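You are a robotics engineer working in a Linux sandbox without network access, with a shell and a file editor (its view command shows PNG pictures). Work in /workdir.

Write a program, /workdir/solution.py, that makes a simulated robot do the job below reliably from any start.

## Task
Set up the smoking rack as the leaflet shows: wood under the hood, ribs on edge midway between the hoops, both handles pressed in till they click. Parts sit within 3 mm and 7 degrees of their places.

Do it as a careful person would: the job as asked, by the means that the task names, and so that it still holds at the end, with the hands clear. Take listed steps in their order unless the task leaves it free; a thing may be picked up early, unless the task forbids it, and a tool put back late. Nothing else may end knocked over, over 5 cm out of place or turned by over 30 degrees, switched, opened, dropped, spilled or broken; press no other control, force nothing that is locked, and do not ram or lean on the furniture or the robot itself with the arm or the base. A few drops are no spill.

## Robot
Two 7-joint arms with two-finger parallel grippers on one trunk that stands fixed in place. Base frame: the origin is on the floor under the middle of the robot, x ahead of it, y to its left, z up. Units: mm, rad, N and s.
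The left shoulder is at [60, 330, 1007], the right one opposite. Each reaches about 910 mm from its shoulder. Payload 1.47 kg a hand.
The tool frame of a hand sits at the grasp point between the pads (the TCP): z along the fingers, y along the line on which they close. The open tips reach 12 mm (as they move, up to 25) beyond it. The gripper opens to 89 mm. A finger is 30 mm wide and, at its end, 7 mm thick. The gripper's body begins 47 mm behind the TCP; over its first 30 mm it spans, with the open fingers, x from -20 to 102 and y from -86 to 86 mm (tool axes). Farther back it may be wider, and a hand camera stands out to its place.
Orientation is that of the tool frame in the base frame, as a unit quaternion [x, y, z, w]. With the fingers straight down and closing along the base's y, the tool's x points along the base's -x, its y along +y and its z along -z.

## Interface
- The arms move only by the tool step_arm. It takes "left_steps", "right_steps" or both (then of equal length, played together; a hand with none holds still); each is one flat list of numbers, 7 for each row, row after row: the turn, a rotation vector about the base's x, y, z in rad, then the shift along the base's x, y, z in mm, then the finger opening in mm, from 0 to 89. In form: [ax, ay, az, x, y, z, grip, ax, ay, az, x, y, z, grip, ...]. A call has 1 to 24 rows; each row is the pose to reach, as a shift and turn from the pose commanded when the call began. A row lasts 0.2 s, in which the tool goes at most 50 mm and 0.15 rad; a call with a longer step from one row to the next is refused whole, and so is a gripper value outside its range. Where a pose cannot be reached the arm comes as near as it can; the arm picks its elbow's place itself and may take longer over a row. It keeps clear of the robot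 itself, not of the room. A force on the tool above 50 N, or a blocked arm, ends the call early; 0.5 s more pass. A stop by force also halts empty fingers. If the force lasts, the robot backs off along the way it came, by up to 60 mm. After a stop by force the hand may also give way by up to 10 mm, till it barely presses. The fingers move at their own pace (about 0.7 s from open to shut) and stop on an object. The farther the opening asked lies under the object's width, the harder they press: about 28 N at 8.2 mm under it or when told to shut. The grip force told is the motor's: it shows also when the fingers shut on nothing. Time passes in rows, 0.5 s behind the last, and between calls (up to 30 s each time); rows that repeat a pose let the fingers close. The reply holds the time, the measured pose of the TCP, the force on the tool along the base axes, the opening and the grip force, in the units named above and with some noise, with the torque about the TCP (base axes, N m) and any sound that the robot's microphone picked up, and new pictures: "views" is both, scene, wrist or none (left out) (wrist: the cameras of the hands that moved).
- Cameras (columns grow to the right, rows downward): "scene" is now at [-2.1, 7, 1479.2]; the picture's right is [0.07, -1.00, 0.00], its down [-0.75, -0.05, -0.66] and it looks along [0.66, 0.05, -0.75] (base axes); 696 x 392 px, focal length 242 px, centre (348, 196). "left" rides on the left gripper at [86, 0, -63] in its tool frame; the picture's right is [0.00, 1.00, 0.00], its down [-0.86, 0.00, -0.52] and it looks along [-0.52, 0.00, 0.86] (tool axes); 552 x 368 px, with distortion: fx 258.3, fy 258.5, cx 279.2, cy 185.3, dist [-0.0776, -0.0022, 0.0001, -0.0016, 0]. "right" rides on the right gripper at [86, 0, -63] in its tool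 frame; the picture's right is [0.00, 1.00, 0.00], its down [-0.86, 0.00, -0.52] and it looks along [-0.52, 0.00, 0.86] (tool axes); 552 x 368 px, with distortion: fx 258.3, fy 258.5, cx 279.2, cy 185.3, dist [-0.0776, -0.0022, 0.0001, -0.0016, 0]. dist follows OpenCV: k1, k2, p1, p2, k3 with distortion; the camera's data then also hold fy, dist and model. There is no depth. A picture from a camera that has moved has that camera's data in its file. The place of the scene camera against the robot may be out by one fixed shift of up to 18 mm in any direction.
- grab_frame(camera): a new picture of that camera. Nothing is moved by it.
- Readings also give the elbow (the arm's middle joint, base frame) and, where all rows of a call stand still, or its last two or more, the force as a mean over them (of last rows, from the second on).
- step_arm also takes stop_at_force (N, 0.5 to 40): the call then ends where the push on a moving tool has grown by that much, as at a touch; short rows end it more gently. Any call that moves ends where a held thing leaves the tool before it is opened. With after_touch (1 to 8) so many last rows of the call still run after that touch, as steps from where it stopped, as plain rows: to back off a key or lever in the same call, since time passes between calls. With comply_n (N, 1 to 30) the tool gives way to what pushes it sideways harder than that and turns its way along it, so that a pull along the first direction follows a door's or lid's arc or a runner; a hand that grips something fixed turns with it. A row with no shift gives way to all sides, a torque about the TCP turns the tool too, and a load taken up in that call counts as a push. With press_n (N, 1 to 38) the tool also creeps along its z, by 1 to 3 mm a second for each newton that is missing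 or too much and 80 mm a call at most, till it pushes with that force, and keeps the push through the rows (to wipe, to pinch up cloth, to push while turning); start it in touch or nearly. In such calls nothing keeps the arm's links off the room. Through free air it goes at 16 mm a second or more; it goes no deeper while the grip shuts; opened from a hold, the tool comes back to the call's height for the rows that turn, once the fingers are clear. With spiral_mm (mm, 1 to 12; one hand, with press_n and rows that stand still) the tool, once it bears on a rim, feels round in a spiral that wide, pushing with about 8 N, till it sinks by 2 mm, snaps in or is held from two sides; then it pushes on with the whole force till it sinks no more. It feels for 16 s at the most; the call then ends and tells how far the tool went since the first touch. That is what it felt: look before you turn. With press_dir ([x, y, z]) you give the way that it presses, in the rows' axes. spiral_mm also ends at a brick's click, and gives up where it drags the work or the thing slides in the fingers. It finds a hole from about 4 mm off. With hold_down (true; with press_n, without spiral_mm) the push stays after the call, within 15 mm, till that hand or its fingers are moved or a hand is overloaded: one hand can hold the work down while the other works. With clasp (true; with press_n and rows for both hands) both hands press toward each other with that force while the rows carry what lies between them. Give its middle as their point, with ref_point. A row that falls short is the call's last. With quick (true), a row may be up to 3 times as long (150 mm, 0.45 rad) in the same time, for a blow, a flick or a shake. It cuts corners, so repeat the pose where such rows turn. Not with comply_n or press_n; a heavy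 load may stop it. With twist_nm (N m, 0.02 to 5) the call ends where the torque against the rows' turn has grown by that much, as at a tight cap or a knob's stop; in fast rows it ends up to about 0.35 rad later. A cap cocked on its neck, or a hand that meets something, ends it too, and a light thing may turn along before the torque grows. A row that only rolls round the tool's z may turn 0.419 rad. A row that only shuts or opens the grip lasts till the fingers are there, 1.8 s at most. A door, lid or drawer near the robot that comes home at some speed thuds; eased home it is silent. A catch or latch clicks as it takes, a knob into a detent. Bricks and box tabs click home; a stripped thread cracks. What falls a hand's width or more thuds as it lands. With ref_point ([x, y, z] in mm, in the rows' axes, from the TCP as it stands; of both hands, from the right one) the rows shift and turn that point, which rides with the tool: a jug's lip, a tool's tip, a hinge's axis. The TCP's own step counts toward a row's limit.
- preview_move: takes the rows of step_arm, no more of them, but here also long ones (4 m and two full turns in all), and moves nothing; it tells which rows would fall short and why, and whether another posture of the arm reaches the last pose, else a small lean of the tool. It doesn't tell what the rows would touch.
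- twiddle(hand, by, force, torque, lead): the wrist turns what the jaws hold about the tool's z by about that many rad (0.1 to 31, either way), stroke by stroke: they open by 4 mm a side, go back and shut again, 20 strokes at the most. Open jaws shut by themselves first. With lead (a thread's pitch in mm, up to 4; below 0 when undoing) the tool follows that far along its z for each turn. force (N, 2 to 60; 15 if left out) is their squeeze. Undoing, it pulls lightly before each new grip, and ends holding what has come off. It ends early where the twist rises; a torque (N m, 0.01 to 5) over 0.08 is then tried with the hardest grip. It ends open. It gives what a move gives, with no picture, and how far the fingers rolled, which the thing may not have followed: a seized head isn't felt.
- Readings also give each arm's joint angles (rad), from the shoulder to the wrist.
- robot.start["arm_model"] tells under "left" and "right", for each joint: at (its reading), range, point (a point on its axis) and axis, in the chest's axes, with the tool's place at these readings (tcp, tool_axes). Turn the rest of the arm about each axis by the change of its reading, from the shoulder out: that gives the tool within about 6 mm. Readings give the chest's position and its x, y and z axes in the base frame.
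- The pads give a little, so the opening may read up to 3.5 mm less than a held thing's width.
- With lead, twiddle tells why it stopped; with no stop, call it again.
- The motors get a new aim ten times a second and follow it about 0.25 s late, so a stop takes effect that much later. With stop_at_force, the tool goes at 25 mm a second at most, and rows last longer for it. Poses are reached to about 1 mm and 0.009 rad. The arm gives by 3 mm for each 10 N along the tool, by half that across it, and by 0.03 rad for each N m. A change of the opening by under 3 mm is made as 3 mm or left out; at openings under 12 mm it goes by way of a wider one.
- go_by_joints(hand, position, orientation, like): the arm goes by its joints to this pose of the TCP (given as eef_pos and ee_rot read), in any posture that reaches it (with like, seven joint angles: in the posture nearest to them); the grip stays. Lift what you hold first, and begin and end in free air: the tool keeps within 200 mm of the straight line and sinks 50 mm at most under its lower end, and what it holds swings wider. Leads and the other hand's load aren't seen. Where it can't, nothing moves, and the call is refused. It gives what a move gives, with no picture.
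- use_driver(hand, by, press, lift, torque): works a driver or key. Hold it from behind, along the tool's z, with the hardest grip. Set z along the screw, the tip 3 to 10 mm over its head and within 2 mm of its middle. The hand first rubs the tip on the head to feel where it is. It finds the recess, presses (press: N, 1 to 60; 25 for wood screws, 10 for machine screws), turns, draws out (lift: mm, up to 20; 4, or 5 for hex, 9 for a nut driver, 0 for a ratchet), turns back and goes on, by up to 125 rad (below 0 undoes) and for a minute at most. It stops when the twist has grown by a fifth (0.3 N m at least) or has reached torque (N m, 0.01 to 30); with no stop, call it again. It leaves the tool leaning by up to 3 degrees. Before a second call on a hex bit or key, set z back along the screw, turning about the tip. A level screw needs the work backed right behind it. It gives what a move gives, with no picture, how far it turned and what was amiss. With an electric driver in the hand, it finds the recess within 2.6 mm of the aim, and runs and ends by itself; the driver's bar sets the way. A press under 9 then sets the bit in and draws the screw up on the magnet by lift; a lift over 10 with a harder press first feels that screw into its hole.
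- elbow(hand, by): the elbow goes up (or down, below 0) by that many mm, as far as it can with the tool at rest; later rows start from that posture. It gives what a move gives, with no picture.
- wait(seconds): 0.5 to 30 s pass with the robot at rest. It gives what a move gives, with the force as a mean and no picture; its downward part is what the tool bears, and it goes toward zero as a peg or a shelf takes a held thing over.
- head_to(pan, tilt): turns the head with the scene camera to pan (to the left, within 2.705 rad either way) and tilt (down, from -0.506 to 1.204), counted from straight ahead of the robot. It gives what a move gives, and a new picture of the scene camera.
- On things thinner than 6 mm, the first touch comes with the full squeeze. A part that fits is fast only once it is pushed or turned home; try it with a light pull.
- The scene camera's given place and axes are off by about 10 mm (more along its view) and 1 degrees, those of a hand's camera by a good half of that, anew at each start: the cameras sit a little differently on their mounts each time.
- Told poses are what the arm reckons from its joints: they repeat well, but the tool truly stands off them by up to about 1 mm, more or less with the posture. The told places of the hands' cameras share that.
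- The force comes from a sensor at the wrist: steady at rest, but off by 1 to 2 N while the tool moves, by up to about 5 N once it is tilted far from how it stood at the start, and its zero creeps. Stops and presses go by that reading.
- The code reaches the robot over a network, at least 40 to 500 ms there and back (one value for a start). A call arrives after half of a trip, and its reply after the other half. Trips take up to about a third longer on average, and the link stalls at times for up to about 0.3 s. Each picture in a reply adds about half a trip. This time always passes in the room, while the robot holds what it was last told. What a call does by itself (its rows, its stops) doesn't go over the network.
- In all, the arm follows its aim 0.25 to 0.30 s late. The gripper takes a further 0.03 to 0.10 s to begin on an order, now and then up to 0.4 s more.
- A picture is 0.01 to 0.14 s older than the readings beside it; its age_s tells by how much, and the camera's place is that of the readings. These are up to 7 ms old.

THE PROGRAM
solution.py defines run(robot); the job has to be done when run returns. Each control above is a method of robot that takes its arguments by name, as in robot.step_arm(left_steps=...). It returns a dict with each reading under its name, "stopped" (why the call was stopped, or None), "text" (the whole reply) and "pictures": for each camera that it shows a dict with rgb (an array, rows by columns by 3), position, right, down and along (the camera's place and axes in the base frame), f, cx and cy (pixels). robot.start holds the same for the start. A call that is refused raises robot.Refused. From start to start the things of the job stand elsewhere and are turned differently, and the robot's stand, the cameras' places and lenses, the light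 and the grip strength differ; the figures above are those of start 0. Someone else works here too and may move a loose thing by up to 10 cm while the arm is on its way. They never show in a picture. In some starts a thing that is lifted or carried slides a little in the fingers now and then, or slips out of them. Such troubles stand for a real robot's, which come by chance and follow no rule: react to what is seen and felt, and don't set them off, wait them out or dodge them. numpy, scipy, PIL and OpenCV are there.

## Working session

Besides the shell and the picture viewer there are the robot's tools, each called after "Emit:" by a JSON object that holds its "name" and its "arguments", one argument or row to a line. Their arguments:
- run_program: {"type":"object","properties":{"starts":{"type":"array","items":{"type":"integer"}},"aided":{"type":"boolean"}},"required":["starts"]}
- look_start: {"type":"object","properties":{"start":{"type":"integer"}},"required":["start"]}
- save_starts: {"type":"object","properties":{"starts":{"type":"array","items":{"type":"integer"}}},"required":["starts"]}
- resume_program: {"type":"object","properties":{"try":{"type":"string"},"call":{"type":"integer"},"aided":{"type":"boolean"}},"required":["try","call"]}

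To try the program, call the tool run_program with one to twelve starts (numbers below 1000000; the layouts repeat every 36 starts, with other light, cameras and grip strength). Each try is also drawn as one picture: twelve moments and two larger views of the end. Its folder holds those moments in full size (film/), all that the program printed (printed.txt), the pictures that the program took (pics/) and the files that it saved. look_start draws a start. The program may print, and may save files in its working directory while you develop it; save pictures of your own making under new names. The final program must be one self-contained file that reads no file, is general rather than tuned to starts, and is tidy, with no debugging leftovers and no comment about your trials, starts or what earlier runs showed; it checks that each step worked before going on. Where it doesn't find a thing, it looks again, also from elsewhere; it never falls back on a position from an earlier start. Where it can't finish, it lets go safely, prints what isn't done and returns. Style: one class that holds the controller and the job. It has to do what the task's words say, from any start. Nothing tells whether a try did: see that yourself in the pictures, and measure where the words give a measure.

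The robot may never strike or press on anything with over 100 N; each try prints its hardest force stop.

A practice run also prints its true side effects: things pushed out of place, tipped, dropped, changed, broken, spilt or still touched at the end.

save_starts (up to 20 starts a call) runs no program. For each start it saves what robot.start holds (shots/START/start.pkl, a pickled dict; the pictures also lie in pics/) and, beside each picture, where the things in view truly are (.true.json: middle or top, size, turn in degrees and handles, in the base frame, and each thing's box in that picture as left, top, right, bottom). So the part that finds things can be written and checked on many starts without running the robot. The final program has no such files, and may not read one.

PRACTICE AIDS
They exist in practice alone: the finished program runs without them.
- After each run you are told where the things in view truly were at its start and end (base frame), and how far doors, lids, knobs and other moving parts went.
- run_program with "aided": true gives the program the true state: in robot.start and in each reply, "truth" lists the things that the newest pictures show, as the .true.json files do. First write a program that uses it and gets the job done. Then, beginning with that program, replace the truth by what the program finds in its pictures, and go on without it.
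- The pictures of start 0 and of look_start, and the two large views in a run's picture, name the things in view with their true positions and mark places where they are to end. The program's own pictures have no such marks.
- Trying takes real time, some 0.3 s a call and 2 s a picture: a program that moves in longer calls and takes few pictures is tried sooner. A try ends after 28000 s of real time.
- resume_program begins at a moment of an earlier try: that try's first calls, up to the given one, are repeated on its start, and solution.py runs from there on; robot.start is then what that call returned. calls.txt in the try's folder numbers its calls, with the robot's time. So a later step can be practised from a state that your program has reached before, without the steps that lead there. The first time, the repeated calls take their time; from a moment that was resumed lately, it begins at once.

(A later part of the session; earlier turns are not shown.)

```bash
cd /workdir && cat src/g_job.py src/z_dev.py
```

```text
    # ---- The job ----

    def holds(self, hand):
        """Whether there's something between the fingers."""
        return self.opening(hand) > self.grip[hand] + 3

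    def check_hold(self, hand):
        if not self.holds(hand):
            raise Setback("it slipped out")

    def squeeze(self, hand, width):
        """Shuts the fingers on something this wide; opens them again if they find otherwise."""
        before = self.grip[hand]
        self.set_grip(hand, width - 10)
        if not -3 < self.opening(hand) - width < 2.5:
            self.set_grip(hand, before)
        return self.holds(hand)

    def take_hold(self, move):
        """Brings the fingers round a part, watching it on the way in, and shuts them."""
        hand, part, grasp = move.hand, move.part, move.grasp
        tool, away = move.source @ grasp.tool, (move.source @ grasp.beam)[:3, 2]
        self.rest(OTHER[hand])
        self.set_grip(hand, grasp.width + move.spare)
        self.travel(hand, shifted(tool, 50 * away))
        for standoff in [grasp.depth + 10] if move.fallen else [grasp.depth + 8, 0]:
            goal = shifted(tool, standoff * away)
            if self.move(hand, goal, step=8, hold=2, stop_at_force=5):
                raise Setback("the fingers met something on the way in")
            self.settle(hand, goal, 0.6)
            if (part.failures < 3 and not move.fallen
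                    and not self.still_there(part, self.snap(hand))):
                raise Setback("it isn't where it was seen")
        if move.fallen:
            self.shift(hand, -(standoff + 4) * away, step=1.5, stop_at_force=3)
        part.pose, part.spot, part.presses = None, None, 0
        move.held = inverse(grasp.tool)
        if not self.squeeze(hand, grasp.width):
            raise Setback("the fingers didn't close on it squarely")

    def lift(self, move):
        """Lifts a part from where it lay; a fallen one is drawn out from under things first."""
        if move.fallen:
            for by in (16 * UP, self.way_out(move, 16), 70 * UP):
                if by.any() and self.shift(move.hand, by, step=4, stop_at_force=7):
                    self.set_grip(move.hand, move.grasp.width + move.spare)
                    raise Setback("it didn't come free")
        else:
            self.shift(move.hand, 25 * UP, step=6)
        self.check_hold(move.hand)

    def hand_over(self, move):
        """Holds a part out to the other hand, which takes it if it sits as expected."""
        giver, taker, kind = move.hand, OTHER[move.hand], move.part.kind
        plan = self.plan_handover(move)
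        self.rest(taker)
        self.set_grip(taker, plan.grasp.width + 14)
        self.travel(giver, plan.pose @ plan.turn @ inverse(move.held), hang=100)
        self.travel(taker, plan.pose @ plan.grasp.tool @ pose(-100 * UP), hang=0)
        try:
            self.check_hold(giver)
            views = [self.facing_view(taker, plan.pose @ plan.grasp.tool, aside)
                     for aside in (-35, 35)]
            self.gauge(move, views + [self.snap(giver)])
            hold = Record(tool=plan.turn @ inverse(move.held), width=move.grasp.width)
            T = self.tool(giver) @ inverse(hold.tool)
            if (angle(T, plan.pose) < 25 and can_meet(kind, hold, plan.grasp, 1)
                    and not self.move(taker, T @ plan.grasp.tool @ pose(-80 * UP), step=20)
                    and not self.move(taker, T @ plan.grasp.tool, step=8, hold=2, stop_at_force=5)
                    and self.squeeze(taker, plan.grasp.width)):
                move.hand, move.grasp, move.goal = taker, plan.grasp, plan.goal
                move.held = inverse(plan.grasp.tool)
        finally:
            free = OTHER[move.hand]
            if self.holds(free):
                self.set_grip(free, self.opening(free) + 12)
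            self.shift(free, -100 * self.tool(free)[:3, 2], step=15)
            self.rest(free)

    def feel_down(self, hand, aim, height):
        """Lowers the tool from a height over its aim until it touches; gives the height left."""
        self.settle(hand, shifted(aim, height * UP))
        self.shift(hand, -height * UP, step=2.5, stop_at_force=4)
        return self.tool(hand)[2, 3] - aim[2, 3]

    def push_home(self, move):
        """Pushes a held wire down its sockets and sets it plumb; tells whether it's in."""
        hand, spec, held, before = move.hand, KINDS[move.part.kind], move.held, self.catches
        for force in (spec.push, 1.7 * spec.push):
            if (self.catches <= before
                    and (self.tool(hand) @ held - self.pan @ move.goal)[2, 3] > -6):
                self.press(hand, force)
        self.press(hand, 1)
        if self.catches > before:
            move.part.presses = 1
            return True
        self.in_hand(move)
        home = self.pan @ move.goal
        seen, felt = (inverse(home) @ self.tool(hand) @ T for T in (move.held, held))
        top, feet = apply(seen, np.outer((0.5, -0.5), spec.size[2] * UP))
        if np.abs(feet[:2]).max() > 5 or min(seen[2, 3], felt[2, 3] + 1) > spec.proud:
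            return False
        hinge = home @ pose(-spec.size[2] / 2 * UP)
        righting = pose(roll=np.clip(np.degrees(top[1] / spec.size[2]), -6, 6))
        self.move(hand, hinge @ righting @ inverse(hinge) @ self.tool(hand), step=1.5, hold=2)
        return True

    def put(self, move):
        """Carries the held part over its place and feels for the way in, unless it sits askew."""
        hand, grasp, spec = move.hand, move.grasp, KINDS[move.part.kind]
        self.travel(hand, shifted(self.pan @ move.goal @ grasp.tool, spec.hover * UP),
                    hang=110 if move.fallen else grasp.tool[2, 3] + spec.size[2] / 2 + 10)
        for x, y in (PROBES[:7, ::-1] if spec.bar else PROBES) * spec.play:
            self.in_hand(move)
            if not self.can_put(move):
                return False
            gap = np.clip(grasp.gap + (grasp.tool @ move.held)[2, 3], 0, grasp.gap)
            aim = self.pan @ move.goal @ pose((x, y, gap)) @ inverse(move.held)
            above = (self.tool(hand) @ move.held - aim @ move.held)[2, 3]
            if self.feel_down(hand, aim, above) > (12.5 if spec.bar else 6):
                self.shift(hand, 8 * UP)
            elif not spec.bar or self.push_home(move):
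                return True
            else:
                self.shift(hand, (aim[2, 3] + 28 - self.tool(hand)[2, 3]) * UP, step=6)
        raise Setback("it doesn't go in")

    def correct(self, move):
        """Shifts a held part that is nearly in its place right into it; tells if that worked."""
        if KINDS[move.part.kind].bar:
            return self.push_home(move)
        aim = self.pan @ move.goal @ move.grasp.tool
        height = self.tool(move.hand)[2, 3] - aim[2, 3] + 2
        self.shift(move.hand, 2 * UP)
        self.move(move.hand, shifted(aim, height * UP), step=2)
        return self.feel_down(move.hand, aim, height) < 5

    def deliver(self, move):
        """Gets a part that has been gripped into its place, from hand to hand if need be."""
        if self.nearly_there(move) and self.correct(move):
            return
        self.lift(move)
        holders = []
        while len(holders) < 6 and holders[-2:] != [move.hand] * 2:
            if move.goal is not None and self.put(move):
                return
            holders.append(move.hand)
            self.hand_over(move)
        raise Setback("the hands get no proper hold of it")

    def lay_down(self, move):
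        """Puts a held part down on a clear spot of the table, and lets go once it touches."""
        hand = move.hand
        spots = [(x, y * SIDE[hand], TABLE + 15) for x in (600, 560) for y in range(0, 600, 50)]
        spot = max(spots, key=lambda spot: min(
            clearance(ring(spot, 45, 12)[:, :3], self.solids()), 40))
        T = upright("chunk", tool_pose(spot, lean=28) @ move.held)
        level = pose(spot, heading(T)) @ inverse(T) @ tool_pose(spot, lean=28)
        with contextlib.suppress(Setback):
            self.rest(OTHER[hand])
            self.travel(hand, shifted(level, 100 * UP), hang=100)
        self.shift(hand, (TABLE + 20 - self.tool(hand)[2, 3]) * UP, step=6, stop_at_force=4)
        self.set_grip(hand, self.opening(hand) + 12)

    def carry(self, move):
        """Makes a move. A part that doesn't get to its place is put down on the table."""
        self.take_hold(move)
        try:
            self.deliver(move)
            self.check_hold(move.hand)
        except (Setback, self.robot.Refused):
            if self.holds(move.hand):
                self.lay_down(move)
            move.part.last = self.tool(move.hand)[:3, 3]
            raise
        self.set_grip(move.hand, release(move.grasp))
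        move.part.pose = self.pan @ move.goal
        self.shift(move.hand, 45 * (move.part.pose @ move.grasp.beam)[:3, 2])

    def latch(self, part):
        """Presses a handle down with the shut finger tips, harder and harder, until it clicks."""
        tip = pose((12, 0, -finger_length(0)))
        ways = [(hand, part.pose @ pose(44 * UP) @ tool_pose(yaw=yaw, lean=lean) @ tip, lean)
                for hand in SIDE for yaw in (0, 180) for lean in (8, 18, 28, 38, 48)]
        hand, top, _ = min(ways, key=lambda way: strain(*way[:2]) + way[2] / 15)
        self.rest(OTHER[hand])
        self.travel(hand, shifted(top, 40 * UP))
        self.set_grip(hand, 0)
        self.settle(hand, shifted(top, 15 * UP))
        self.shift(hand, -17 * UP, step=4, stop_at_force=4)
        before = self.catches
        for force in (10, 16, 22, 28, 33, 38):
            if self.catches <= before:
                self.press(hand, force)
        self.press(hand, 1)
        self.shift(hand, 40 * UP, hold=5)
        part.presses += 1
        if self.catches <= before:
            self.review("handle")
            if part.presses > 2:
                part.placed, part.spot = False, None
            raise Setback("it didn't click home")

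    def bring(self, move):
        """Takes a part, after a close look, to its place or into the other hand's reach."""
        part, place = move.part, move.place
        self.claim(part.kind, self.inspect(part, move.hand, heading(move.source @ move.grasp.tool)))
        if part.placed:
            return
        move = part.pose is not None and self.plan_part(part, place)
        if not move:
            raise Setback("it isn't as it was seen")
        self.carry(move)
        if move.spot == place:
            part.spot = place
            views = self.inspect(part, move.hand, heading(self.tool(move.hand)))
            for other in self.of_kind(part.kind):
                if other is not part and other.placed and not KINDS[part.kind].bar and all(
                        self.visible(view, other.kind, other.pose, self.solids(other))[1] > 0.8
                        for view in views):
                    self.locate(other, views)
            if not part.placed:
                raise Setback("it isn't in its place")

    def unblock(self, parts):
        """Looks anew at parts that no hand can get at, and pushes one of them into the open."""
        for part in parts:
            self.inspect(part, nearer_hand(part.pose[:3, 3]), self.random.uniform(-20, 20))
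        if self.lost(parts[0].kind) or self.next_move(parts[0].kind):
            return
        if shove := next(filter(None, map(self.plan_shove, parts)), None):
            hand, part = shove.hand, shove.part
            self.rest(OTHER[hand])
            self.set_grip(hand, 0)
            self.travel(hand, shove.start @ pose(-50 * UP))
            self.move(hand, shove.start, step=5, hold=2, stop_at_force=4)
            self.shift(hand, -5 * UP, step=1.5, stop_at_force=3)
            self.shift(hand, 2.5 * UP)
            self.shift(hand, shove.by, step=3, stop_at_force=8)
            part.last, part.pose = part.pose[:3, 3] + shove.by, None

    def withdraw(self):
        """Backs the hands away from the things."""
        for hand in SIDE:
            with contextlib.suppress(Setback, self.robot.Refused):
                if self.tool(hand)[2, 3] < TABLE + 125:
                    self.shift(hand, -35 * self.tool(hand)[:3, 2])
                self.rest(hand)

    def advance(self, kind):
        """Does the next thing that a step of the leaflet needs, and gets over a setback in it."""
        concerned = [part for part in self.of_kind(kind) if not part.placed]
        try:
            self.search(kind)
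            if not concerned:
                concerned = [min(self.of_kind(kind), key=lambda part: part.presses)]
                self.latch(*concerned)
            elif move := self.next_move(kind):
                concerned = [move.part]
                self.bring(move)
            else:
                self.unblock(concerned)
                raise Setback("no hand could get at it")
        except (Setback, self.robot.Refused) as setback:
            print(f"{kind}: {setback}")
            self.withdraw()
            for part in concerned:
                part.failures += 1
                if part.failures > 10:
                    raise GiveUp(f"a {kind} won't go into its place") from setback

    def undone(self):
        """The kinds of parts that aren't all in place yet, in the leaflet's order."""
        return [kind for kind in KINDS if not all(part.placed for part in self.of_kind(kind))
                or kind == "handle" and self.catches < len(HANDLE_ROWS)]

    def run(self):
        try:
            self.survey()
            for _ in range(120):
                if not self.undone():
                    break
                self.advance(self.undone()[0])
                if not self.undone():
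                    self.review("hood", "rib", "handle")
        except (GiveUp, Setback, self.robot.Refused) as trouble:
            print(f"Stopped, as {trouble}.")
        self.withdraw()
        print(f"Not done: {', '.join(self.undone())}." if self.undone() else "The rack is set up.")


def run(robot):
    SmokingRack(robot).run()


import pickle,sys,time,builtins,traceback
DROPS={}
SHOVE={}
np.set_printoptions(precision=1,suppress=True,linewidth=200)
NAME={'hickory chunk':'chunk','smoke hood':'hood','wire hoop':'hoop','rib portion':'rib','carrying handle':'handle','smoking pan':'pan'}
_f=open('notes.txt','w')
def note(*a): builtins.print(*a,file=_f,flush=True)
def print(*a): note('!!',*a)
class Dev(SmokingRack):
    log=[];n=0;mv=None;tr=[];prev=[];aim=np.eye(4);fits=[]
    def call(s,control,**k):
        s.n+=1
        try: r=super().call(control,**k)
        except s.robot.Refused as e: note('   [%d] REFUSED'%s.n,control,[f.name for f in traceback.extract_stack()[-6:-1]],str(e)[:200]);raise
        if r.get('heard') or (r.get('stopped') and 'stop_at_force' not in k) or 'left the tool' in str(r.get('stopped')): note('   [%d]'%s.n,sys._getframe(2).f_code.co_name,sys._getframe(3).f_code.co_name,r.get('heard'),r.get('stopped'))
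        return r
    def err(s,kind,T):
        c=[t for t in s.tr if t.kind==kind]
        if T is None or not c: return '-'
        t=min(c,key=lambda t:np.linalg.norm((t.pose-T)[:3,3]));per=90 if kind=='chunk' else 180
        d=apply(inverse(t.pose),T[:3,3])
        if np.abs(d).max()>40: return '- far'
        return '%s y%.0f t%.0f/%d'%(d,(heading(T)-heading(t.pose)+per/2)%per-per/2,tilt(T),t.tilt)
    def truth(s,views): s.tr=[t for v in views for t in v.tr]
    def snap(s,hand):
        v=super().snap(hand);p=dict(s.state['pictures'][hand]);del p['rgb']
        st=[f.name for f in traceback.extract_stack()[-8:-1] if f.name not in('<listcomp>','run','advance','<module>')];st=list(dict.fromkeys(st))
        s.tr=v.tr=[Record(kind=NAME[t['name']],pose=pose(t['centre'],t['yaw']+90),tilt=t['tilt']) for t in s.state.get('truth') or [] if t['name'] in NAME]
        for t in s.tr:
            if t.kind=='pan': t.pose[2,3]=740
        p.update(n=s.n,hand=hand,tag='.'.join(st[-4:]),tool=v.tool,other=s.tool(OTHER[hand]),oopen=s.opening(OTHER[hand]),open=s.opening(hand),truth=s.state.get('truth'),mount=dict(s.mount),grey=s.grey,pan=s.pan,board=s.board,
                 parts=[(q.kind,q.pose,q.placed and q.spot) for q in s.all],spot=s.mv and s.mv.spot,move=s.mv and ([q is s.mv.part for q in s.all].index(True),s.mv.grasp.tool,s.mv.hand),grasp=s.mv and s.mv.grasp,held=getattr(s.mv,'held',None))
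        s.log.append(p);v.n=s.n
        if 'in_hand' not in st and 'hand_over' not in st:
            for t in s.tr:
                own=[q.pose for q in s.parts if q.kind==t.kind and q.pose is not None] if t.kind!='pan' else [s.pan]*(s.pan is not None and s.board is not None)
                if own and len(own)==(1 if t.kind=='pan' else len(KINDS[t.kind].places)) and min(np.linalg.norm((T-t.pose)[:3,3]) for T in own)>6:
                    key=(t.kind,tuple(t.pose[:3,3]))
                    if key not in s.prev: s.prev.append(key);note('   [%d] SURPRISE'%s.n,p['tag'],t.kind,t.pose[:3,3],'tilt',t.tilt,'by %.0f'%min(np.linalg.norm((T-t.pose)[:3,3]) for T in own))
        return v
    def measure(s,kind,T,views,b):
        s.f=super().measure(kind,T,views,b);return s.f
    def locate(s,part,views):
        super().locate(part,views);f=s.f;s.truth(views)
        off=apply(inverse(s.pan@seat(part.kind,part.spot)),f.pose[:3,3]) if part.spot else ''
        note('  locate[%d]'%views[0].n,len(views),part.kind,'%.2f %.1f %.2f'%(f.score,f.seen,f.fill),s.err(part.kind,f.pose),off,'' if f.fair else 'BAD')
    def fit(s,*a,**k):
        f=super().fit(*a,**k)
        if a[3][0]==.7: s.kept=f
        return f
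    def lock(s,*a,**k):
        s.l=super().lock(*a,**k);return s.l
    def still_there(s,part,v):
        r=super().still_there(part,v);note('  still[%d]'%v.n,part.kind,'%.2f'%s.l.score,vector(inverse(part.pose)@s.l.pose),'' if r else 'ALARM');return r
    def refit(s,kind,views,b=()):
        old=getattr(s,kind);s.l=None;super().refit(kind,views,b)
        if s.l: note('  refit[%d]'%views[0].n,sys._getframe(1).f_code.co_name,kind,'%.2f %.1f'%(s.l.score,s.l.seen),vector(inverse(old)@getattr(s,kind))[[0,1,2,5]],s.err(kind,s.pan) if kind=='pan' else '')
    def gauge(s,m,views):
        t0=time.time();super().gauge(m,views);h=m.held;t=s.tool(m.hand);s.truth(views);b=m.grasp.beam
        note('  inhand[%d]'%s.n,m.part.kind+str(len(views)),vector(inverse(b)@m.grasp.tool@h@b),'err',s.err(m.part.kind,t@h),'nominal',s.err(m.part.kind,t@inverse(m.grasp.tool)),'sc %.2f %.2f'%(s.kept.score,s.l.score),'rel',apply(inverse(s.pan@m.goal),(t@h)[:3,3]) if m.goal is not None else np.zeros(3),'%.0fs'%(time.time()-t0))
    def next_move(s,kind):
        if SHOVE.get(kind): SHOVE[kind]-=1;return None
        return super().next_move(kind)
    def plan_shove(s,part):
        r=super().plan_shove(part);note(' SHOVE[%d]'%s.n,part.kind,part.pose[:3,3],r and (r.hand,tool_angles(r.start),r.by));return r
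    def can_put(s,m):
        r=super().can_put(m)
        if not r: note('  CROOKED')
        return r
    def lay_down(s,m):
        super().lay_down(m);note('  LAID[%d]'%s.n,s.tool(m.hand)[:3,3])
    def travel(s,h,goal,hang=25.):
        try: super().travel(h,goal,hang)
        finally:
            if s.miss(h,goal)>8: note('   [%d] SHORT'%s.n,[f.name for f in traceback.extract_stack()[-4:-1]],h,goal[:3,3],tool_angles(goal),'%.0f'%s.miss(h,goal),np.array(s.state[h+'_joint angles']))
    def squeeze(s,h,w):
        n=s.n;s.got=[];r=super().squeeze(h,w)
        if not r or s.mv.fallen: note('  squeeze[%d]'%n,h,w,s.got[0],r,'tip z %.1f'%apply(s.tool(h),hand_points(w))[:,2].min())
        return r
    def set_grip(s,h,o):
        super().set_grip(h,o);s.got=getattr(s,'got',[])+[s.opening(h)]
    def take_hold(s,m):
        s.mv=m;note(' PICK[%d]'%s.n,m.part.kind,m.hand,'FALLEN' if m.fallen else 'NEAR' if s.nearly_there(m) else 'RELAY' if m.spot!=m.place else '-',tool_angles(m.source@m.grasp.tool),'depth',m.grasp.depth,'cost %.1f'%m.cost,m.source[:3,3],'->',m.spot);super().take_hold(m)
    def put(s,m):
        if not hasattr(m.part,'diced'):
            m.part.diced=1
            if s.dice.random()<DROPS.get(m.part.kind,0):
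                a=s.tool(m.hand);b=s.pan@m.goal@m.grasp.tool;mid=between(a,b,s.dice.uniform(.15,.9));mid[0,3]+=s.dice.uniform(0,30)
                tops=[q.pose[2,3]+KINDS[q.kind].size[2]/2 for q in s.parts if q.pose is not None and min(np.linalg.norm((q.pose-e)[:2,3]) for e in (a,b))<200]
                mid[2,3]=max(tops+[785])+35+m.grasp.tool[2,3]+KINDS[m.part.kind].size[2]/2;a[2,3]=mid[2,3];s.move(m.hand,a)
                s.move(m.hand,mid@pose((0,0,0),*s.dice.uniform(-8,8,3)));g=s.grip[m.hand];s.grip[m.hand]=g+22
                s.shift(m.hand,60*unit((b-a)[:3,3]*(1,1,0)),step=15);s.set_grip(m.hand,g);note(' DROP[%d]'%s.n,m.part.kind,mid[:3,3]);raise Setback('dropped')
        return super().put(m)
    def feel_down(s,h,aim,spec):
        r=super().feel_down(h,aim,spec);s.aim=aim;note('  feel[%d] %.1f'%(s.n,r),s.force(h));return r
    def press(s,h,f):
        r=super().press(h,f);note('  press[%d]'%s.n,f,(s.tool(h)-s.aim)[:3,3],s.force(h),r or '');return r
    def hunt_fallen(s,kind,views,b):
        F=super().hunt_fallen(kind,views,b);s.truth(views)
        for f in sorted(F,key=lambda f:-merit(f)-f.score/9)[:1]: note('  fallen[%d]'%views[0].n,kind,'%.2f %.1f %.2f'%(f.score,f.seen,f.fill),f.pose[:3,3],s.err(kind,f.pose),{(*t.pose[:3,3].astype(int).tolist(),t.tilt) for t in s.tr if t.kind==kind and t.tilt>12})
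        return F
    def hunt(s,kind,views,b):
        s.truth(views);return super().hunt(kind,views,b)
    def adopt(s,kind,fits):
        lost=s.lost(kind);super().adopt(kind,fits)
        if lost: note(' claim[%d]'%s.n,kind,[s.err(kind,q.pose) if q.pose is not None else None for q in lost])
    def sweep(s,h,yaw=0):
        if yaw and s.board is not None: raise GiveUp('dev: not found')
        return super().sweep(h,yaw)
    def advance(s,kind):
        try:
            super().advance(kind)
            if DROPS and any(q.failures>5 and not q.placed for q in s.parts): raise GiveUp('dev: too many')
        except GiveUp as e:
            if not DROPS: raise
            note('!! SKIP',kind,e);s.parts=[q for q in s.parts if q.pose is not None and (q.placed or q.failures<=5)]
    def survey(s):
        s.all=list(s.parts);s.dice=np.random.default_rng(int(s.robot.start['pictures']['scene']['rgb'].sum()))
        super().survey();note('survey',s.err('pan',s.pan),[vector(m) for m in s.mount.values()])
def run(robot):
    s=Dev(robot);t0=time.time()
    try: s.run()
    except Exception: print(traceback.format_exc())
    note('END t',s.state['t'],'calls',s.n,'pics',len(s.log),'real %.0f'%(time.time()-t0));pickle.dump(s.log,open('log.pkl','wb'))
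```

```bash
cd /workdir && cat src/f_track.py src/e_find.py
```

```text
    # ---- Keeping track of the things ----

    def look(self, hand, target, yaw=0.0, lean=31.0, height=125.0):
        """A picture of a place, taken with the TCP at this height over the table."""
        goal = viewpoint(target, yaw, lean, height)
        inward = unit(np.array([60, 330 * SIDE[hand], goal[2, 3]]) - goal[:3, 3])
        while stretch(hand, goal) > 625:
            goal = shifted(goal, 10 * inward)
        self.rest(OTHER[hand])
        self.travel(hand, goal)
        if self.grip[hand] < 89:
            self.set_grip(hand, 89)
        return self.snap(hand)

    def side_view(self, move, slant):
        """A picture of a part held over the pan, from the other hand and this far off square on."""
        hand, T = OTHER[move.hand], self.tool(move.hand) @ move.held
        holder = arm_solids(self.tool(move.hand), self.opening(move.hand))
        load = placed_solids(T, KINDS[move.part.kind].solids)
        square = (90 - SIDE[hand] * heading(T)) % 180
        ways = sorted(itertools.product(range(0, 100, 10), range(90, 270, 25)),
                      key=lambda way: way[1] + 0.1 * (way[0] + slant - square) ** 2)
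        for yaw, height in ways:
            spot = viewpoint(T[:3, 3], -SIDE[hand] * yaw, 62, height, 10)
            points = apply(spot, hand_points(89))
            if (stretch(hand, spot) < 615 and clearance(points, self.solids() + load) > 22
                    and clearance(points, holder) > 45):
                if self.miss(hand, spot) > 30:
                    self.travel(hand, spot)
                break
        if self.grip[hand] < 89:
            self.set_grip(hand, 89)
        view = self.snap(hand)
        pan = self.lock("pan", self.pan, [view], (2, 2, 1, 0.03, 0.03, 0.3), (3, 3, 0),
                        blockers=self.part_solids() + load, tries=1)
        if pan.score > SURE["pan"]:
            view.told = self.pan @ inverse(pan.pose) @ view.told
        return view

    def facing_view(self, hand, goal, aside):
        """A picture of a part that is held out to a hand, from beside its way in to a grasp."""
        holder = arm_solids(self.tool(OTHER[hand]), self.opening(OTHER[hand]))
        for back in (100, 125, 150):
            spot = goal @ pose(roll=aside / 2) @ pose((0, aside, -back))
            if clearance(apply(spot, hand_points(self.grip[hand])), holder) > 25:
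                if self.move(hand, spot, hold=2):
                    raise Setback("the hand met something")
                break
        return self.snap(hand)

    def sweep(self, hand, yaw=0.0):
        """Pictures of a hand's half of the table."""
        return [self.look(hand, np.array([x, y * SIDE[hand], TABLE]), yaw, height=220)
                for x, y in ((660, 470), (800, 470), (800, 220), (660, 220), (740, 20))]

    def look_round(self, place, spread, height):
        """Four pictures from above the corners of a square round a place."""
        return [self.look(nearer_hand(place), np.array([place[0] + 30 + x, place[1] + y, TABLE]),
                          height=height)
                for x, y in spread * np.array([(-1, -1), (-1, 1), (1, 1), (1, -1)])]

    def inspect(self, part, hand, yaw):
        """Measures a part, and the pan or board that it's in, in close pictures; gives these."""
        place = part.pose[:3, 3]
        if tilt(part.pose) > 15 and KINDS[part.kind].beams:
            views = self.look_round(place, 50, 130)
        else:
            views = [self.look(hand, place + aside * pose(yaw=yaw)[:3, 1], yaw)
                     for aside in (65, -65)]
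        if stands_in(self.pan, part.pose):
            self.refit("pan", views)
        elif KINDS[part.kind].bar:
            self.refit("board", views)
        self.locate(part, views)
        return views

    def review(self, *kinds):
        """Checks that the parts of these kinds are still in their places."""
        for part in self.parts:
            if part.kind in kinds and part.placed:
                self.inspect(part, nearer_hand(part.pose[:3, 3]), 0)

    def find_fixture(self, kind, views):
        """The pose of the pan or the board; looks from other sides while it isn't found."""
        level, others = {"pan": SOCKET_TOP, "board": 24}[kind], iter((25, -25))
        while (fit := self.hunt_fixture(kind, views, level)).score < SURE[kind] + 0.08:
            if (yaw := next(others, None)) is None:
                raise GiveUp(f"the {kind} isn't to be found")
            views = self.sweep("left", yaw) + self.sweep("right", yaw)
        return fit.pose

    def survey(self):
        """Finds the pan, gauges both cameras on it, and finds the board and the parts."""
        for hand in SIDE:
            self.rest(hand)
        views = self.sweep("left") + self.sweep("right")
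        self.pan = self.find_fixture("pan", views)
        for hand in ("right", "left"):
            target = self.pan[:3, 3] + (0, 50 * SIDE[hand], 15)
            ahead = 0.6 * np.degrees(np.arctan2(target[1] - 330 * SIDE[hand], target[0] - 60))
            close = [self.look(hand, target, ahead + yaw, lean)
                     for yaw, lean in ((0, 31), (55, 25), (0, 50), (-55, 25), (0, 8))]
            self.balance(hand, close)
            close += self.nearest_views("pan", self.pan,
                                        [v for v in views if v.hand == hand], [], 2)
            self.pan = self.calibrate(hand, close, self.pan)
            views += close[:5:2]
        self.board = self.find_fixture("board", views[:10])
        self.board = self.lock("board", self.board,
                               self.nearest_views("board", self.board, views, []),
                               (9, 9, 9, 0.1, 0.1, 3), (4, 4, 6)).pose
        for kind in ("handle", "hoop", "rib", "hood", "chunk"):
            self.claim(kind, views)

    def lost(self, kind):
        return [part for part in self.of_kind(kind) if part.pose is None]

    def adopt(self, kind, fits):
        """Gives the poses of the best of these fits to the lost parts of a kind."""
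        for fit in sorted(fits, key=merit, reverse=True):
            known = [part.pose for part in self.of_kind(kind) if part.pose is not None]
            if self.lost(kind) and fit.good and not any(overlap(kind, fit.pose, T) for T in known):
                self.lost(kind)[0].pose = fit.pose

    def claim(self, kind, views):
        """Looks in these pictures for standing parts of a kind whose whereabouts aren't known."""
        if self.lost(kind):
            self.adopt(kind, self.hunt(kind, views, self.solids()))

    def search(self, kind):
        """Looks for lost parts: round where they last were, then everywhere from three sides.

        A faint sighting of a grey part counts only once the whole table has been looked at.
        """
        looks = [functools.partial(self.look_round, part.last, 70, 170)
                 for part in self.lost(kind) if part.last is not None]
        looks += [functools.partial(self.sweep, hand, yaw) for yaw in (0, 25, -25) for hand in SIDE]
        sightings = []
        while self.lost(kind):
            if not looks:
                raise GiveUp(f"a {kind} isn't to be found")
            views = looks.pop(0)()
            self.refit("pan", views)
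            standing = self.hunt(kind, views, self.solids())
            self.adopt(kind, [fit for fit in standing if fit.score > 0.48])
            sightings += standing
            if self.lost(kind) and KINDS[kind].beams:
                sightings += sorted(self.hunt_fallen(kind, views, self.solids()), key=merit)[-1:]
            self.adopt(kind, [fit for fit in sightings if kind in COLOURED or tilt(fit.pose) < 15
                              or merit(fit) > 0.7 or len(looks) <= 4])
        self.supply.setdefault(
            kind, np.mean([part.pose[:3, 3] for part in self.of_kind(kind)], axis=0))

    def refit(self, kind, views, blockers=()):
        """Measures the pan or the board anew; what stands in it goes along."""
        old, blockers = getattr(self, kind), self.part_solids() + list(blockers)
        seen = sum(self.visible(view, kind, old, blockers)[1] for view in views)
        if seen < 0.1:
            return
        spread = (2, 2, 0.3, 0.03, 0.03, 1 if seen > 0.35 else 0.03)
        fit = self.lock(kind, old, views, spread, (3, 3, 0), blockers=blockers, tries=1)
        if fit.score < SURE[kind]:
            fit = self.hunt_fixture(kind, views, {"pan": SOCKET_TOP, "board": 24}[kind])
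            if fit.score < SURE[kind] + 0.08:
                return
        setattr(self, kind, fit.pose)
        for part in self.parts:
            if part.pose is not None and stands_in(old, part.pose):
                part.pose = fit.pose @ inverse(old) @ part.pose

    def locate(self, part, views):
        """Measures a part anew; it's lost if it isn't about where it was."""
        fit = self.measure(part.kind, part.pose, views, self.solids(part))
        part.last, part.pose = part.pose[:3, 3], fit.pose if fit.fair else None
        part.placed = bool(fit.fair and part.spot and self.sits(part))

    def sits(self, part):
        """Whether a part stands within the job's bounds at its spot; well within, at first."""
        spec = KINDS[part.kind]
        shift, turn = difference(part.kind, self.pan @ seat(part.kind, part.spot), part.pose)
        bound = 2.8 if spec.bar or part.placed else min(1.8 + 0.3 * part.failures, 2.8)
        return np.hypot(*shift[:2]) < bound and shift[2] < spec.proud and turn < 6

    def still_there(self, part, view):
        """Whether a picture from close above shows a part where it's thought to be."""
        kind, blockers = part.kind, self.solids(part)
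        along = 0.5 if KINDS[kind].bar else 6
        fit = self.lock(kind, part.pose, [view], (along, 6, 0.5, 0.5, 0.5, 6), (along, 5, 0),
                        blockers=blockers, tries=1)
        return fit.score > 0.16 and self.judge(kind, fit, [view], blockers).fill > FILLED

    def gauge(self, move, views):
        """Measures how a held part has slid, swung or, if it's round, rolled between the pads."""
        kind, tool, beam = move.part.kind, self.tool(move.hand), move.grasp.beam
        spec, blockers = KINDS[kind], self.solids()
        rolls, give = (range(-72, 73, 6), 20) if spec.bar else ([0], 1)
        kept = self.fit(kind, tool @ move.held, views, (0.7, 0.05, 0.7, 0.05 * give, 0.5, 0.05),
                        blockers, (2, 1.5), pivot=beam)
        slid = self.lock(kind, tool @ inverse(move.grasp.tool), views,
                         (4, 0.05, 6, 0.1 * give, 3, 0.05), (spec.size[0] / 4, 0, 15),
                         itertools.product([0], range(-28, 29, 4), rolls), blockers, 8, beam)
        move.held = inverse(tool) @ (
            slid if slid.score > max(kept.score + 0.08, 0.28) else kept).pose

    def in_hand(self, move):
        """Measures the pan anew, and the part that a hand holds over it."""
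        self.check_hold(move.hand)
        load = placed_solids(self.tool(move.hand) @ move.held, KINDS[move.part.kind].solids)
        self.refit("pan", [self.snap(move.hand)], load)
        slants = (45, 0) if KINDS[move.part.kind].bar else (0,)
        self.gauge(move, [self.side_view(move, slant) for slant in slants])

    # ---- Finding the things ----

    def nearest_views(self, kind, T, views, blockers, count=3):
        """The pictures that show most of a thing, and from nearest."""
        merits = [self.visible(view, kind, T, blockers)[1] ** 2
                  / np.linalg.norm((view.told - T)[:3, 3]) for view in views]
        return [views[i] for i in np.argsort(merits)[::-1][:count] if merits[i] > 0]

    def fill(self, kind, T, views, blockers):
        """How much of a chunk, rib or handle's sleeve has the right colour in the pictures."""
        middle, half, r = KINDS[kind].solids[-1]
        inner = np.array(list(itertools.product((-0.7, 0, 0.7), repeat=3)))
        points, values = apply(T, middle + inner * (np.array(half) + r)), [[0.0]]
        for view in views:
            camera = self.camera(view)
            where = pixels(view, apply(inverse(camera), points))
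            shown = (in_picture(view, where)
                     & ~hidden(points, camera[:3, 3], view.fingers + blockers))
            values.append(sample(self.colour(view, kind), where[None])[0, shown])
        return np.concatenate(values).mean()

    def judge(self, kind, fit, views, blockers):
        """Marks whether a fit will do for a part that is expected there, and for one that isn't."""
        fit.fill = self.fill(kind, fit.pose, views, blockers) if kind in COLOURED else 1.0
        fit.fair = fit.score > SURE[kind] - 0.04 and fit.seen > 0.3 and fit.fill > FILLED
        fit.good = fit.fair and fit.score > SURE[kind] and on_table(fit.pose)
        return fit

    def seats(self, kind):
        """The poses in which a hoop or handle stands in sockets: on the board or in the pan."""
        rise = 10 + KINDS[kind].size[2] / 2
        return ([self.board @ pose((0, y, rise)) for held, y in HOLDERS if held == kind]
                + [self.pan @ seat(kind, spot) for spot in KINDS[kind].places])

    def measure(self, kind, T, views, blockers):
        """The pose of a part near T. It counts as standing square unless it clearly leans."""
        def fitted(start, spread, reaches=(5, 3, 2, 1.5, 1.5)):
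            return self.fit(kind, start, views, spread, blockers, reaches)

        if KINDS[kind].bar:
            feet, leans = pose(-KINDS[kind].size[2] / 2 * UP), np.outer(np.arange(-9, 10, 1.5), UP)
            fits = [self.lock(kind, shifted(home, 3 * UP), views, (1, 0.7, 2, 4, 1, 1), (0, 0, 3),
                              leans, blockers, 6, feet)
                    for home in self.seats(kind) if close(kind, home, T, 9, 14)]
            return self.judge(kind, best(fits or [fitted(T, LOOSE)]), views, blockers)
        if kind == "chunk":
            square = best(fitted(pose(T[:3, 3], yaw), LEVEL, (7, 5, 3, 2, 1.5))
                          for yaw in range(0, 90, 18))
            starts = [T] + [pose(square.pose[:3, 3], heading(square.pose) + yaw, pitch)
                            for yaw in (-15, 15, 75, 105) for pitch in (-25, 25)]
        else:
            square = best(self.lock(kind, pose(T[:3, 3], heading(T)) @ pose((x, 0, 0)), views,
                                    LEVEL, (6, 6, 6), [[-2], [2]], blockers, 2)
                          for x in range(-28, 29, 14))
            starts = [T, square.pose]
        leaning = best(fitted(start, LOOSE) for start in starts)
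        leans = (leaning.score > square.score + 0.07
                 and not close(kind, square.pose, leaning.pose, 4, 6))
        fit = leaning if leans else square
        fit.pose = upright(kind, fit.pose)
        return self.judge(kind, fit, views, blockers)

    def blobs(self, kind, view, height, size):
        """The middles of patches of a part's colour, taken to lie at this height."""
        image, valid, corner = self.overhead(view, self.colour(view, kind), height, 2.0)
        mass = cv2.blur(image * valid, (size // 2,) * 2)
        merit = cv2.GaussianBlur(mass - cv2.blur(image, (3 * size // 2,) * 2), (0, 0), 1.5)
        peaks = np.argwhere((merit == cv2.dilate(merit, np.ones((size // 2,) * 2)))
                            & (merit > 0.25))
        return [pose((*(corner + 2.0 * peak[::-1]), height)) for peak in peaks]

    def hunt(self, kind, views, blockers):
        """Fits of the parts of a kind that the pictures may show standing anywhere."""
        if KINDS[kind].bar:
            return [self.measure(kind, T, self.nearest_views(kind, T, views, blockers), blockers)
                    for T in self.seats(kind)]
        guesses, found = [], []
        for view in views:
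            if kind == "chunk":
                guesses += self.blobs(kind, view, TABLE + 22, 26)
            elif kind == "hood" or self.blobs(kind, view, TABLE + 50, 40):
                top = KINDS[kind].size[2]
                guesses += self.scan(kind, view, TABLE + 6 + top, top / 2, range(0, 180, 4),
                                     2 if kind == "hood" else 6)
        for T in guesses:
            if not on_table(T) or any(overlap(kind, T, fit.pose) for fit in found if fit.good):
                continue
            near = self.nearest_views(kind, T, views, blockers)
            if kind not in COLOURED or self.fill(kind, T, near, blockers) > FILLED:
                found.append(self.measure(kind, T, near, blockers))
        return found

    def hunt_fallen(self, kind, views, blockers):
        """Fits of a part that lies anyhow where the pictures were taken."""
        def facing(T):
            """Leaves out the pictures that see a wire edge on, when it looks like any line."""
            return [view for view in views if not KINDS[kind].bar
                    or abs(unit((view.told - T)[:3, 3]) @ T[:3, 1]) > 0.25]

        guesses, found = [], []
        for view in views:
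            eye = self.camera(view)[:3, 3]
            for T in filter(on_table, self.scan_fallen(kind, view, [b for b in blockers if b[2]])):
                ray = np.outer(np.arange(-15, 16, 3), unit(apply(inverse(T), eye)))
                scores = self.slide(kind, T, facing(T), ray, blockers)
                guesses.append(Record(score=scores.max(), pose=T @ pose(ray[scores.argmax()])))
        while guesses and len(found) < 50:
            T = best(guesses).pose
            guesses = [guess for guess in guesses if not close(kind, T, guess.pose, 8, 15)]
            near = self.nearest_views(kind, T, facing(T), blockers, 4)
            fit = self.fit(kind, T, near, LOOSE, blockers, (6, 5, 4, 3, 2, 1.5))
            core, lowest = skeleton(kind, fit.pose)
            if clearance(core, blockers) > -2.5 and lowest > TABLE - 9:
                found.append(self.judge(kind, fit, near, blockers))
        return found

    def hunt_fixture(self, kind, views, level, blockers=()):
        """The best fit of the pan or of the hoops' board anywhere in the pictures."""
        yaws = [yaw + flip for yaw in range(-30, 31, 2) for flip in (0, 180)]
        fits = [self.lock(kind, T, [view], (9, 9, 15, 1, 1, 3), (9, 9, 18), [[-1], [1]],
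                          blockers, 2)
                for view in views for T in self.scan(kind, view, TABLE + level, level, yaws, 2)]
        return max(fits, key=lambda fit: fit.score * np.sqrt(fit.seen))
```

```bash
cd /workdir && cat src/d_see.py; cat src/a_edges.py | tail -30; ls runs | tail -30
```

```text
    # ---- Seeing: fitting the things' edges to the hand cameras' pictures ----

    def snap(self, hand):
        """A picture from a hand that stands still."""
        picture = self.call("grab_frame", camera=hand)["pictures"][hand]
        view, other = self.develop(picture, hand, self.tool(hand), self.opening(hand)), OTHER[hand]
        if self.miss(other, rest_pose(other)) > 20:
            view.fingers += arm_solids(self.tool(other), self.opening(other))
        return view

    def develop(self, picture, hand, tool, opening):
        camera = pose(picture["position"])
        axes = np.c_[picture["right"], picture["down"], picture["along"]]
        camera[:3, :3] = Rotation.from_matrix(axes).as_matrix()
        rgb = cv2.GaussianBlur(np.asarray(picture["rgb"], np.float32) / 255, (0, 0), 0.7)
        lab = cv2.cvtColor(rgb, cv2.COLOR_RGB2Lab)
        grain = 1 + 0.6 * np.median(np.linalg.norm(np.diff(lab, axis=1), axis=2))
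        return Record(hand=hand, tool=tool, told=camera, rgb=rgb, lab=lab, grain=grain,
                      field=cv2.GaussianBlur(direction_field(lab, 1.5 * grain), (0, 0), 0.8),
                      fingers=hand_solids(tool, opening), colours={},
                      focal=np.array([picture["f"], picture.get("fy", picture["f"])]),
                      centre=np.array([picture["cx"], picture["cy"]]),
                      dist=picture.get("dist", np.zeros(5)))

    def camera(self, view):
        return view.told @ self.mount[view.hand]

    def balance(self, hand, views):
        """Learns how a camera tints grey things of each shade from views of the pan and table."""
        rgb = np.vstack([view.rgb[::3, ::3].reshape(-1, 3) for view in views])
        tints = chroma(rgb)
        plain = ((tints > -0.15) & (tints < 0.32)).all(1)
        for i, shade in enumerate(SHADES[1:], 1):
            pick = plain & (np.abs(rgb[:, 1] - shade) < (0.08 if shade < 1 else 0.02))
            if pick.sum() > 100:
                self.grey[hand][i] = np.median(tints[pick], axis=0)
            elif shade < 1:
                self.grey[hand][i] = self.grey[hand][i - 1]

    def colour(self, view, kind):
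        """A map from 0 to 1 of how much a picture has a part's colour: wood's, or else red."""
        if not view.colours:
            rg, gb = (chroma(view.rgb)[..., i] - np.interp(view.rgb[..., 1], SHADES, tint)
                      for i, tint in enumerate(self.grey[view.hand].T))
            dark = 1 - view.rgb[..., 1]
            wood = (gb - 0.6 * np.abs(rg) - 0.01 - 0.04 * dark) / (0.05 + 0.12 * dark)
            red = (rg - 0.7 * np.abs(gb) - 0.03) / 0.3
            view.colours = [np.clip(amount, 0, 1).astype(np.float32) for amount in (wood, red)]
        return view.colours[kind != "chunk"]

    def visible(self, view, kind, T, blockers):
        """The edges of a thing at a pose that are in plain view, and their share of all."""
        camera = self.camera(view)
        to_camera = inverse(camera) @ T
        rows = EDGES[kind](inverse(to_camera)[:3, 3])
        total = len(rows)
        rows = rows[in_picture(view, pixels(view, apply(to_camera, rows[:, :3])))]
        rows = rows[~hidden(apply(T, rows[:, :3]), camera[:3, 3], view.fingers + blockers)]
        return rows, len(rows) / total

    def compare(self, view, kind, T, rows, reach):
        """How each edge moves with a thing, and how far off, clear and aligned it's seen."""
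        to_camera = inverse(self.camera(view)) @ T
        points, normals = apply(to_camera, rows[:, :3]), (rows[:, 3:6] @ to_camera[:3, :3].T)[:, :2]
        where = pixels(view, points)
        offset, clear = find_edges(view, self.colour(view, kind), where, unit(normals),
                                   rows[:, 6], reach)
        aligned = (sample(view.field, where[None])[0] * double_angle(normals)).sum(1)
        gain = view.focal[0] / points[:, 2] / np.linalg.norm(normals, axis=1)
        lever = np.radians(np.cross(rows[:, :3], rows[:, 3:6]))
        return np.c_[np.c_[rows[:, 3:6], lever] * gain[:, None], offset, clear, aligned]

    def fit(self, kind, T, views, spread, blockers=(), reaches=(4, 3, 2, 1.5), prior=None,
            pivot=ORIGIN):
        """Moves a thing till its edges lie on those of the pictures.

        spread tells how far it may shift and turn from prior, at a pivot in its frame. The result
        has the pose, its information matrix, the share of edges found and how much was in view.
        """
        prior, spring = T if prior is None else prior, stiffness(spread, pivot)
        for reach in reaches:
            found, seen = [np.zeros((0, 9))], 0.0
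            for view in views:
                rows, share = self.visible(view, kind, T, list(blockers))
                if len(rows):
                    found.append(self.compare(view, kind, T, rows, reach))
                    seen += share
            J, (offset, clear, aligned) = np.vstack(found)[:, :6], np.vstack(found)[:, 6:].T
            step, off_prior = np.zeros(6), vector(inverse(prior) @ T)
            for scale in (reach, reach / 2, reach / 2):
                weight = clear / (1 + ((J @ step - offset) / scale) ** 2) ** 2
                information = J.T @ (J * weight[:, None]) + spring
                step = np.linalg.solve(information, J.T @ (weight * offset) - spring @ off_prior)
            T = T @ nudge(step)
        blur = np.maximum(0.7, 0.45 * np.linalg.norm(J[:, :3], axis=1))
        hits = clear * np.exp(-0.5 * ((J @ step - offset) / blur) ** 2)
        if kind in HALF_SPAN:
            hits = (hits + aligned) / 2
        return Record(pose=T, information=information, seen=seen,
                      score=hits.sum() / (len(hits) + 5))

    def slide(self, kind, T, views, shifts, blockers=()):
        """How well a thing's edges agree with the pictures at each shift in its own axes."""
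        total = np.zeros(len(shifts))
        for view in views:
            rows = self.visible(view, kind, T, list(blockers))[0]
            rows = rows[::1 + len(rows) // 250]
            if len(rows):
                to_camera = inverse(self.camera(view)) @ T
                where = pixels(view, apply(to_camera, rows[:, :3] + shifts[:, None]))
                wanted = double_angle((rows[:, 3:6] @ to_camera[:3, :3].T)[:, :2])
                total += (sample(view.field, where) * wanted).sum((1, 2))
        return total

    def lock(self, kind, T, views, spread, span, turns=((0,),), blockers=(), tries=4, pivot=ORIGIN):
        """Fits a thing that may have shifted by up to span from T, and turned thus, at a pivot."""
        xs, ys, zs = (np.linspace(-reach, reach, 2 * round(reach / step) + 1)
                      for reach, step in zip(span, (1.5, 1.5, 3)))
        grid, starts = np.array([(x, y, z) for z in zs for x in xs for y in ys]), []
        for angles in turns:
            turn = pivot @ pose((0, 0, 0), *angles) @ inverse(pivot)
            shifts = grid @ pivot[:3, :3].T @ turn[:3, :3]
            scores = self.slide(kind, T @ turn, views, shifts, blockers)
            starts += [(score.max(), T @ turn @ pose(shift[score.argmax()])) for score, shift
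                       in zip(np.split(scores, len(zs)), np.split(shifts, len(zs)))]
        starts.sort(key=lambda start: -start[0])
        return best(self.fit(kind, start, views, spread, blockers, (3, 2, 2, 1.5, 1.5), T, pivot)
                    for _, start in starts[:tries])

    def overhead(self, view, image, height, scale, reach=420.0, blockers=()):
        """A picture laid out on a level plane: the map, its open part and its corner's place."""
        camera = self.camera(view)
        corner = camera[:2, 3] - min(reach, 1.25 * (camera[2, 3] - height))
        along = np.arange(0, 2 * (camera[0, 3] - corner[0]), scale)
        points = np.dstack([*np.meshgrid(corner[0] + along, corner[1] + along),
                            np.full((len(along),) * 2, height)])
        where = pixels(view, apply(inverse(camera), points))
        coarse = points[::2, ::2]
        behind = hidden(coarse.reshape(-1, 3), camera[:3, 3], view.fingers + list(blockers))
        behind = cv2.resize(behind.reshape(coarse.shape[:2]).astype(np.uint8), where.shape[:2])
        valid = in_picture(view, where) & (cv2.dilate(behind, np.ones((3, 3))) == 0)
        return sample(image, where), valid, corner

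    def edge_map(self, view, image, height, scale, blur, **options):
        """The edge directions of a picture on a level plane, and the place of the map's corner."""
        image, valid, corner = self.overhead(view, image, height, scale, **options)
        field = direction_field(image, 1.5 * view.grain) * valid[..., None]
        return cv2.GaussianBlur(field, (0, 0), blur), corner

    def clues(self, view, kind):
        """What in a picture points to a part: thin lines to a wire, red to a rib or a sleeve."""
        if kind == "hood":
            return view.lab
        lab = np.round(view.lab + (0, 128, 128)).astype(np.uint8)
        lines = (lab.astype(np.float32) - cv2.medianBlur(lab, 19)) * bool(KINDS[kind].bar)
        return np.dstack([lines, 30 * self.colour(view, kind) * (kind in COLOURED)])

    def scan(self, kind, view, height, level, yaws, count, scale=1.5):
        """The likeliest poses of an upright thing anywhere in a picture.

        Its edges at that level above its origin are sought on the plane at that height.
        """
        field, corner = self.edge_map(view, view.lab, height, scale, 0.9)
        rows = EDGES[kind](2000 * UP)
        rows = rows[np.abs(rows[:, 2] - level) < 7]
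        top, top_yaw = np.full(field.shape[:2], -np.inf), np.zeros(field.shape[:2])
        for yaw in yaws:
            turn = pose(yaw=yaw)[:2, :2].T
            score = correlate(field, rows[:, :2] @ turn / scale, rows[:, 3:5] @ turn)
            top_yaw[score > top] = yaw
            top = np.maximum(top, score)
        peaks = np.argwhere(top == cv2.dilate(top, np.ones((13, 13))))
        peaks = sorted(peaks, key=lambda peak: -top[tuple(peak)])[:count]
        return [pose((*(corner + scale * peak[::-1]), height - level), top_yaw[tuple(peak)])
                for peak in peaks]

    def scan_fallen(self, kind, view, blockers, count=200, scale=2.0):
        """The likeliest poses of a part that lies anyhow beneath a camera."""
        eye = self.camera(view)[:3, 3]
        field, corner = self.edge_map(view, self.clues(view, kind), TABLE, scale / 2, 2.0,
                                      reach=200, blockers=blockers)
        field, found = field[::2, ::2], []
        for T in tumbles(kind):
            rows = EDGES[kind](apply(inverse(T), eye * UP))
            points = apply(T, rows[:, :3])
            cells = points[:, :2] * (eye[2] - TABLE) / (eye[2] - points[:, 2:]) / scale
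            _, score, _, peak = cv2.minMaxLoc(correlate(field, cells, rows[:, 3:6] @ T[:2, :3].T))
            ray = np.r_[corner + scale * np.array(peak), TABLE] - eye
            T[:3, 3] = eye + ray * (T[2, 3] - eye[2]) / ray[2]
            found.append((score, T))
        return [T for _, T in sorted(found, key=lambda item: -item[0])[:count]]

    def calibrate(self, hand, views, pan):
        """Works out where a camera sits on its hand from its views of the pan; gives the pan."""
        for span in ((13, 13, 18), (5, 5, 6)):
            sightings = []
            for view in views:
                fit = self.lock("pan", pan, [view], (9, 9, 15, 1, 1, 3), span, [[-1.5], [0], [1.5]])
                sightings.append(Record(told=view.told, seen=inverse(self.camera(view)) @ fit.pose,
                                        information=fit.information, score=fit.score))
            clear = [s for s in sightings if s.score > 0.75 * best(sightings).score]
            pan = self.solve_mount(hand, clear, pan)
        return pan

    def solve_mount(self, hand, sightings, pan):
        """Sets the camera's mount so that all sightings give one pan, and returns that pan."""
        arm_error = np.diag(np.square([0.25, 0.25, 0.25, 0.06, 0.06, 0.06]))
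        weights = [np.linalg.cholesky(np.linalg.inv(2 * np.linalg.inv(s.information) + arm_error)).T
                   for s in sightings]

        def errors(x):
            T = pan @ nudge(x[6:])
            misses = [weight @ vector(inverse(s.told @ nudge(x[:6]) @ s.seen) @ T)
                      for s, weight in zip(sightings, weights)]
            return np.r_[np.concatenate(misses), x[:6] / (6, 6, 9, 0.7, 0.7, 0.7),
                         (T[2, 3] - TABLE) / 0.5, T[2, :2] / 0.003]

        x = least_squares(errors, np.r_[vector(self.mount[hand]), np.zeros(6)], loss="soft_l1").x
        self.mount[hand] = nudge(x[:6])
        return pan @ nudge(x[6:])
    if eye[2] > 50:
        bones = edges([ring((x, 0, 29), 7, 12, squash=0.55) for x in BONES], eye, -1)
        inward = np.repeat([(x, 0, 29) for x in BONES], 12, axis=0) - bones[:, :3]
        bones[:, 3:6] *= -np.sign((inward * bones[:, 3:6]).sum(1))[:, None]
        rows.append(bones)
    return np.vstack(rows)


def wire(half_span, foot, top, bend, gap):
    """The middle line of a wire arch, less a gap in the middle of its bar."""
    corner = ring((half_span - bend, top - bend, 0), bend, 5, 0, np.pi / 2)[:, [0, 2, 1, 3, 5, 4]]
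    half = np.vstack([line((half_span, 0, foot), (half_span, 0, top - bend), 3), corner,
                      line((gap, 0, top), (half_span - bend, 0, top), 3)])
    return [half, half * (-1, 1, 1, -1, 1, 1)]


def hoop_edges(eye):
    return edges(wire(35, -24, 22, 11, 0), eye, radius=2.9)


def handle_edges(eye):
    disc = ring((0, 0, 0), 1, 16)[:, [2, 0, 1]]
    sleeve = np.vstack([disc * r + (s * x, 0, 36)
                        for x, r in ((27.5, 8), (29, 6.8)) for s in (-1, 1)])
    return np.vstack([outline(sleeve, eye, 1, 2),
                      edges(wire(55, -43, 36, 12, 32), eye, radius=2.9)])


EDGES = {"pan": pan_edges, "board": board_edges, "chunk": chunk_edges, "hood": hood_edges,
         "hoop": hoop_edges, "rib": rib_edges, "handle": handle_edges}
027_start110
028_start119
029_start119
030_start119
031_start119
032_start119
033_start129
033_start130
033_start131
033_start132
033_start133
033_start134
034_start134
035_start134
036_start132
037_start135
037_start136
037_start137
037_start138
037_start139
037_start140
037_start141
037_start142
037_start143
037_start144
037_start145
037_start146
038_start135
039_start135
040_start135
```

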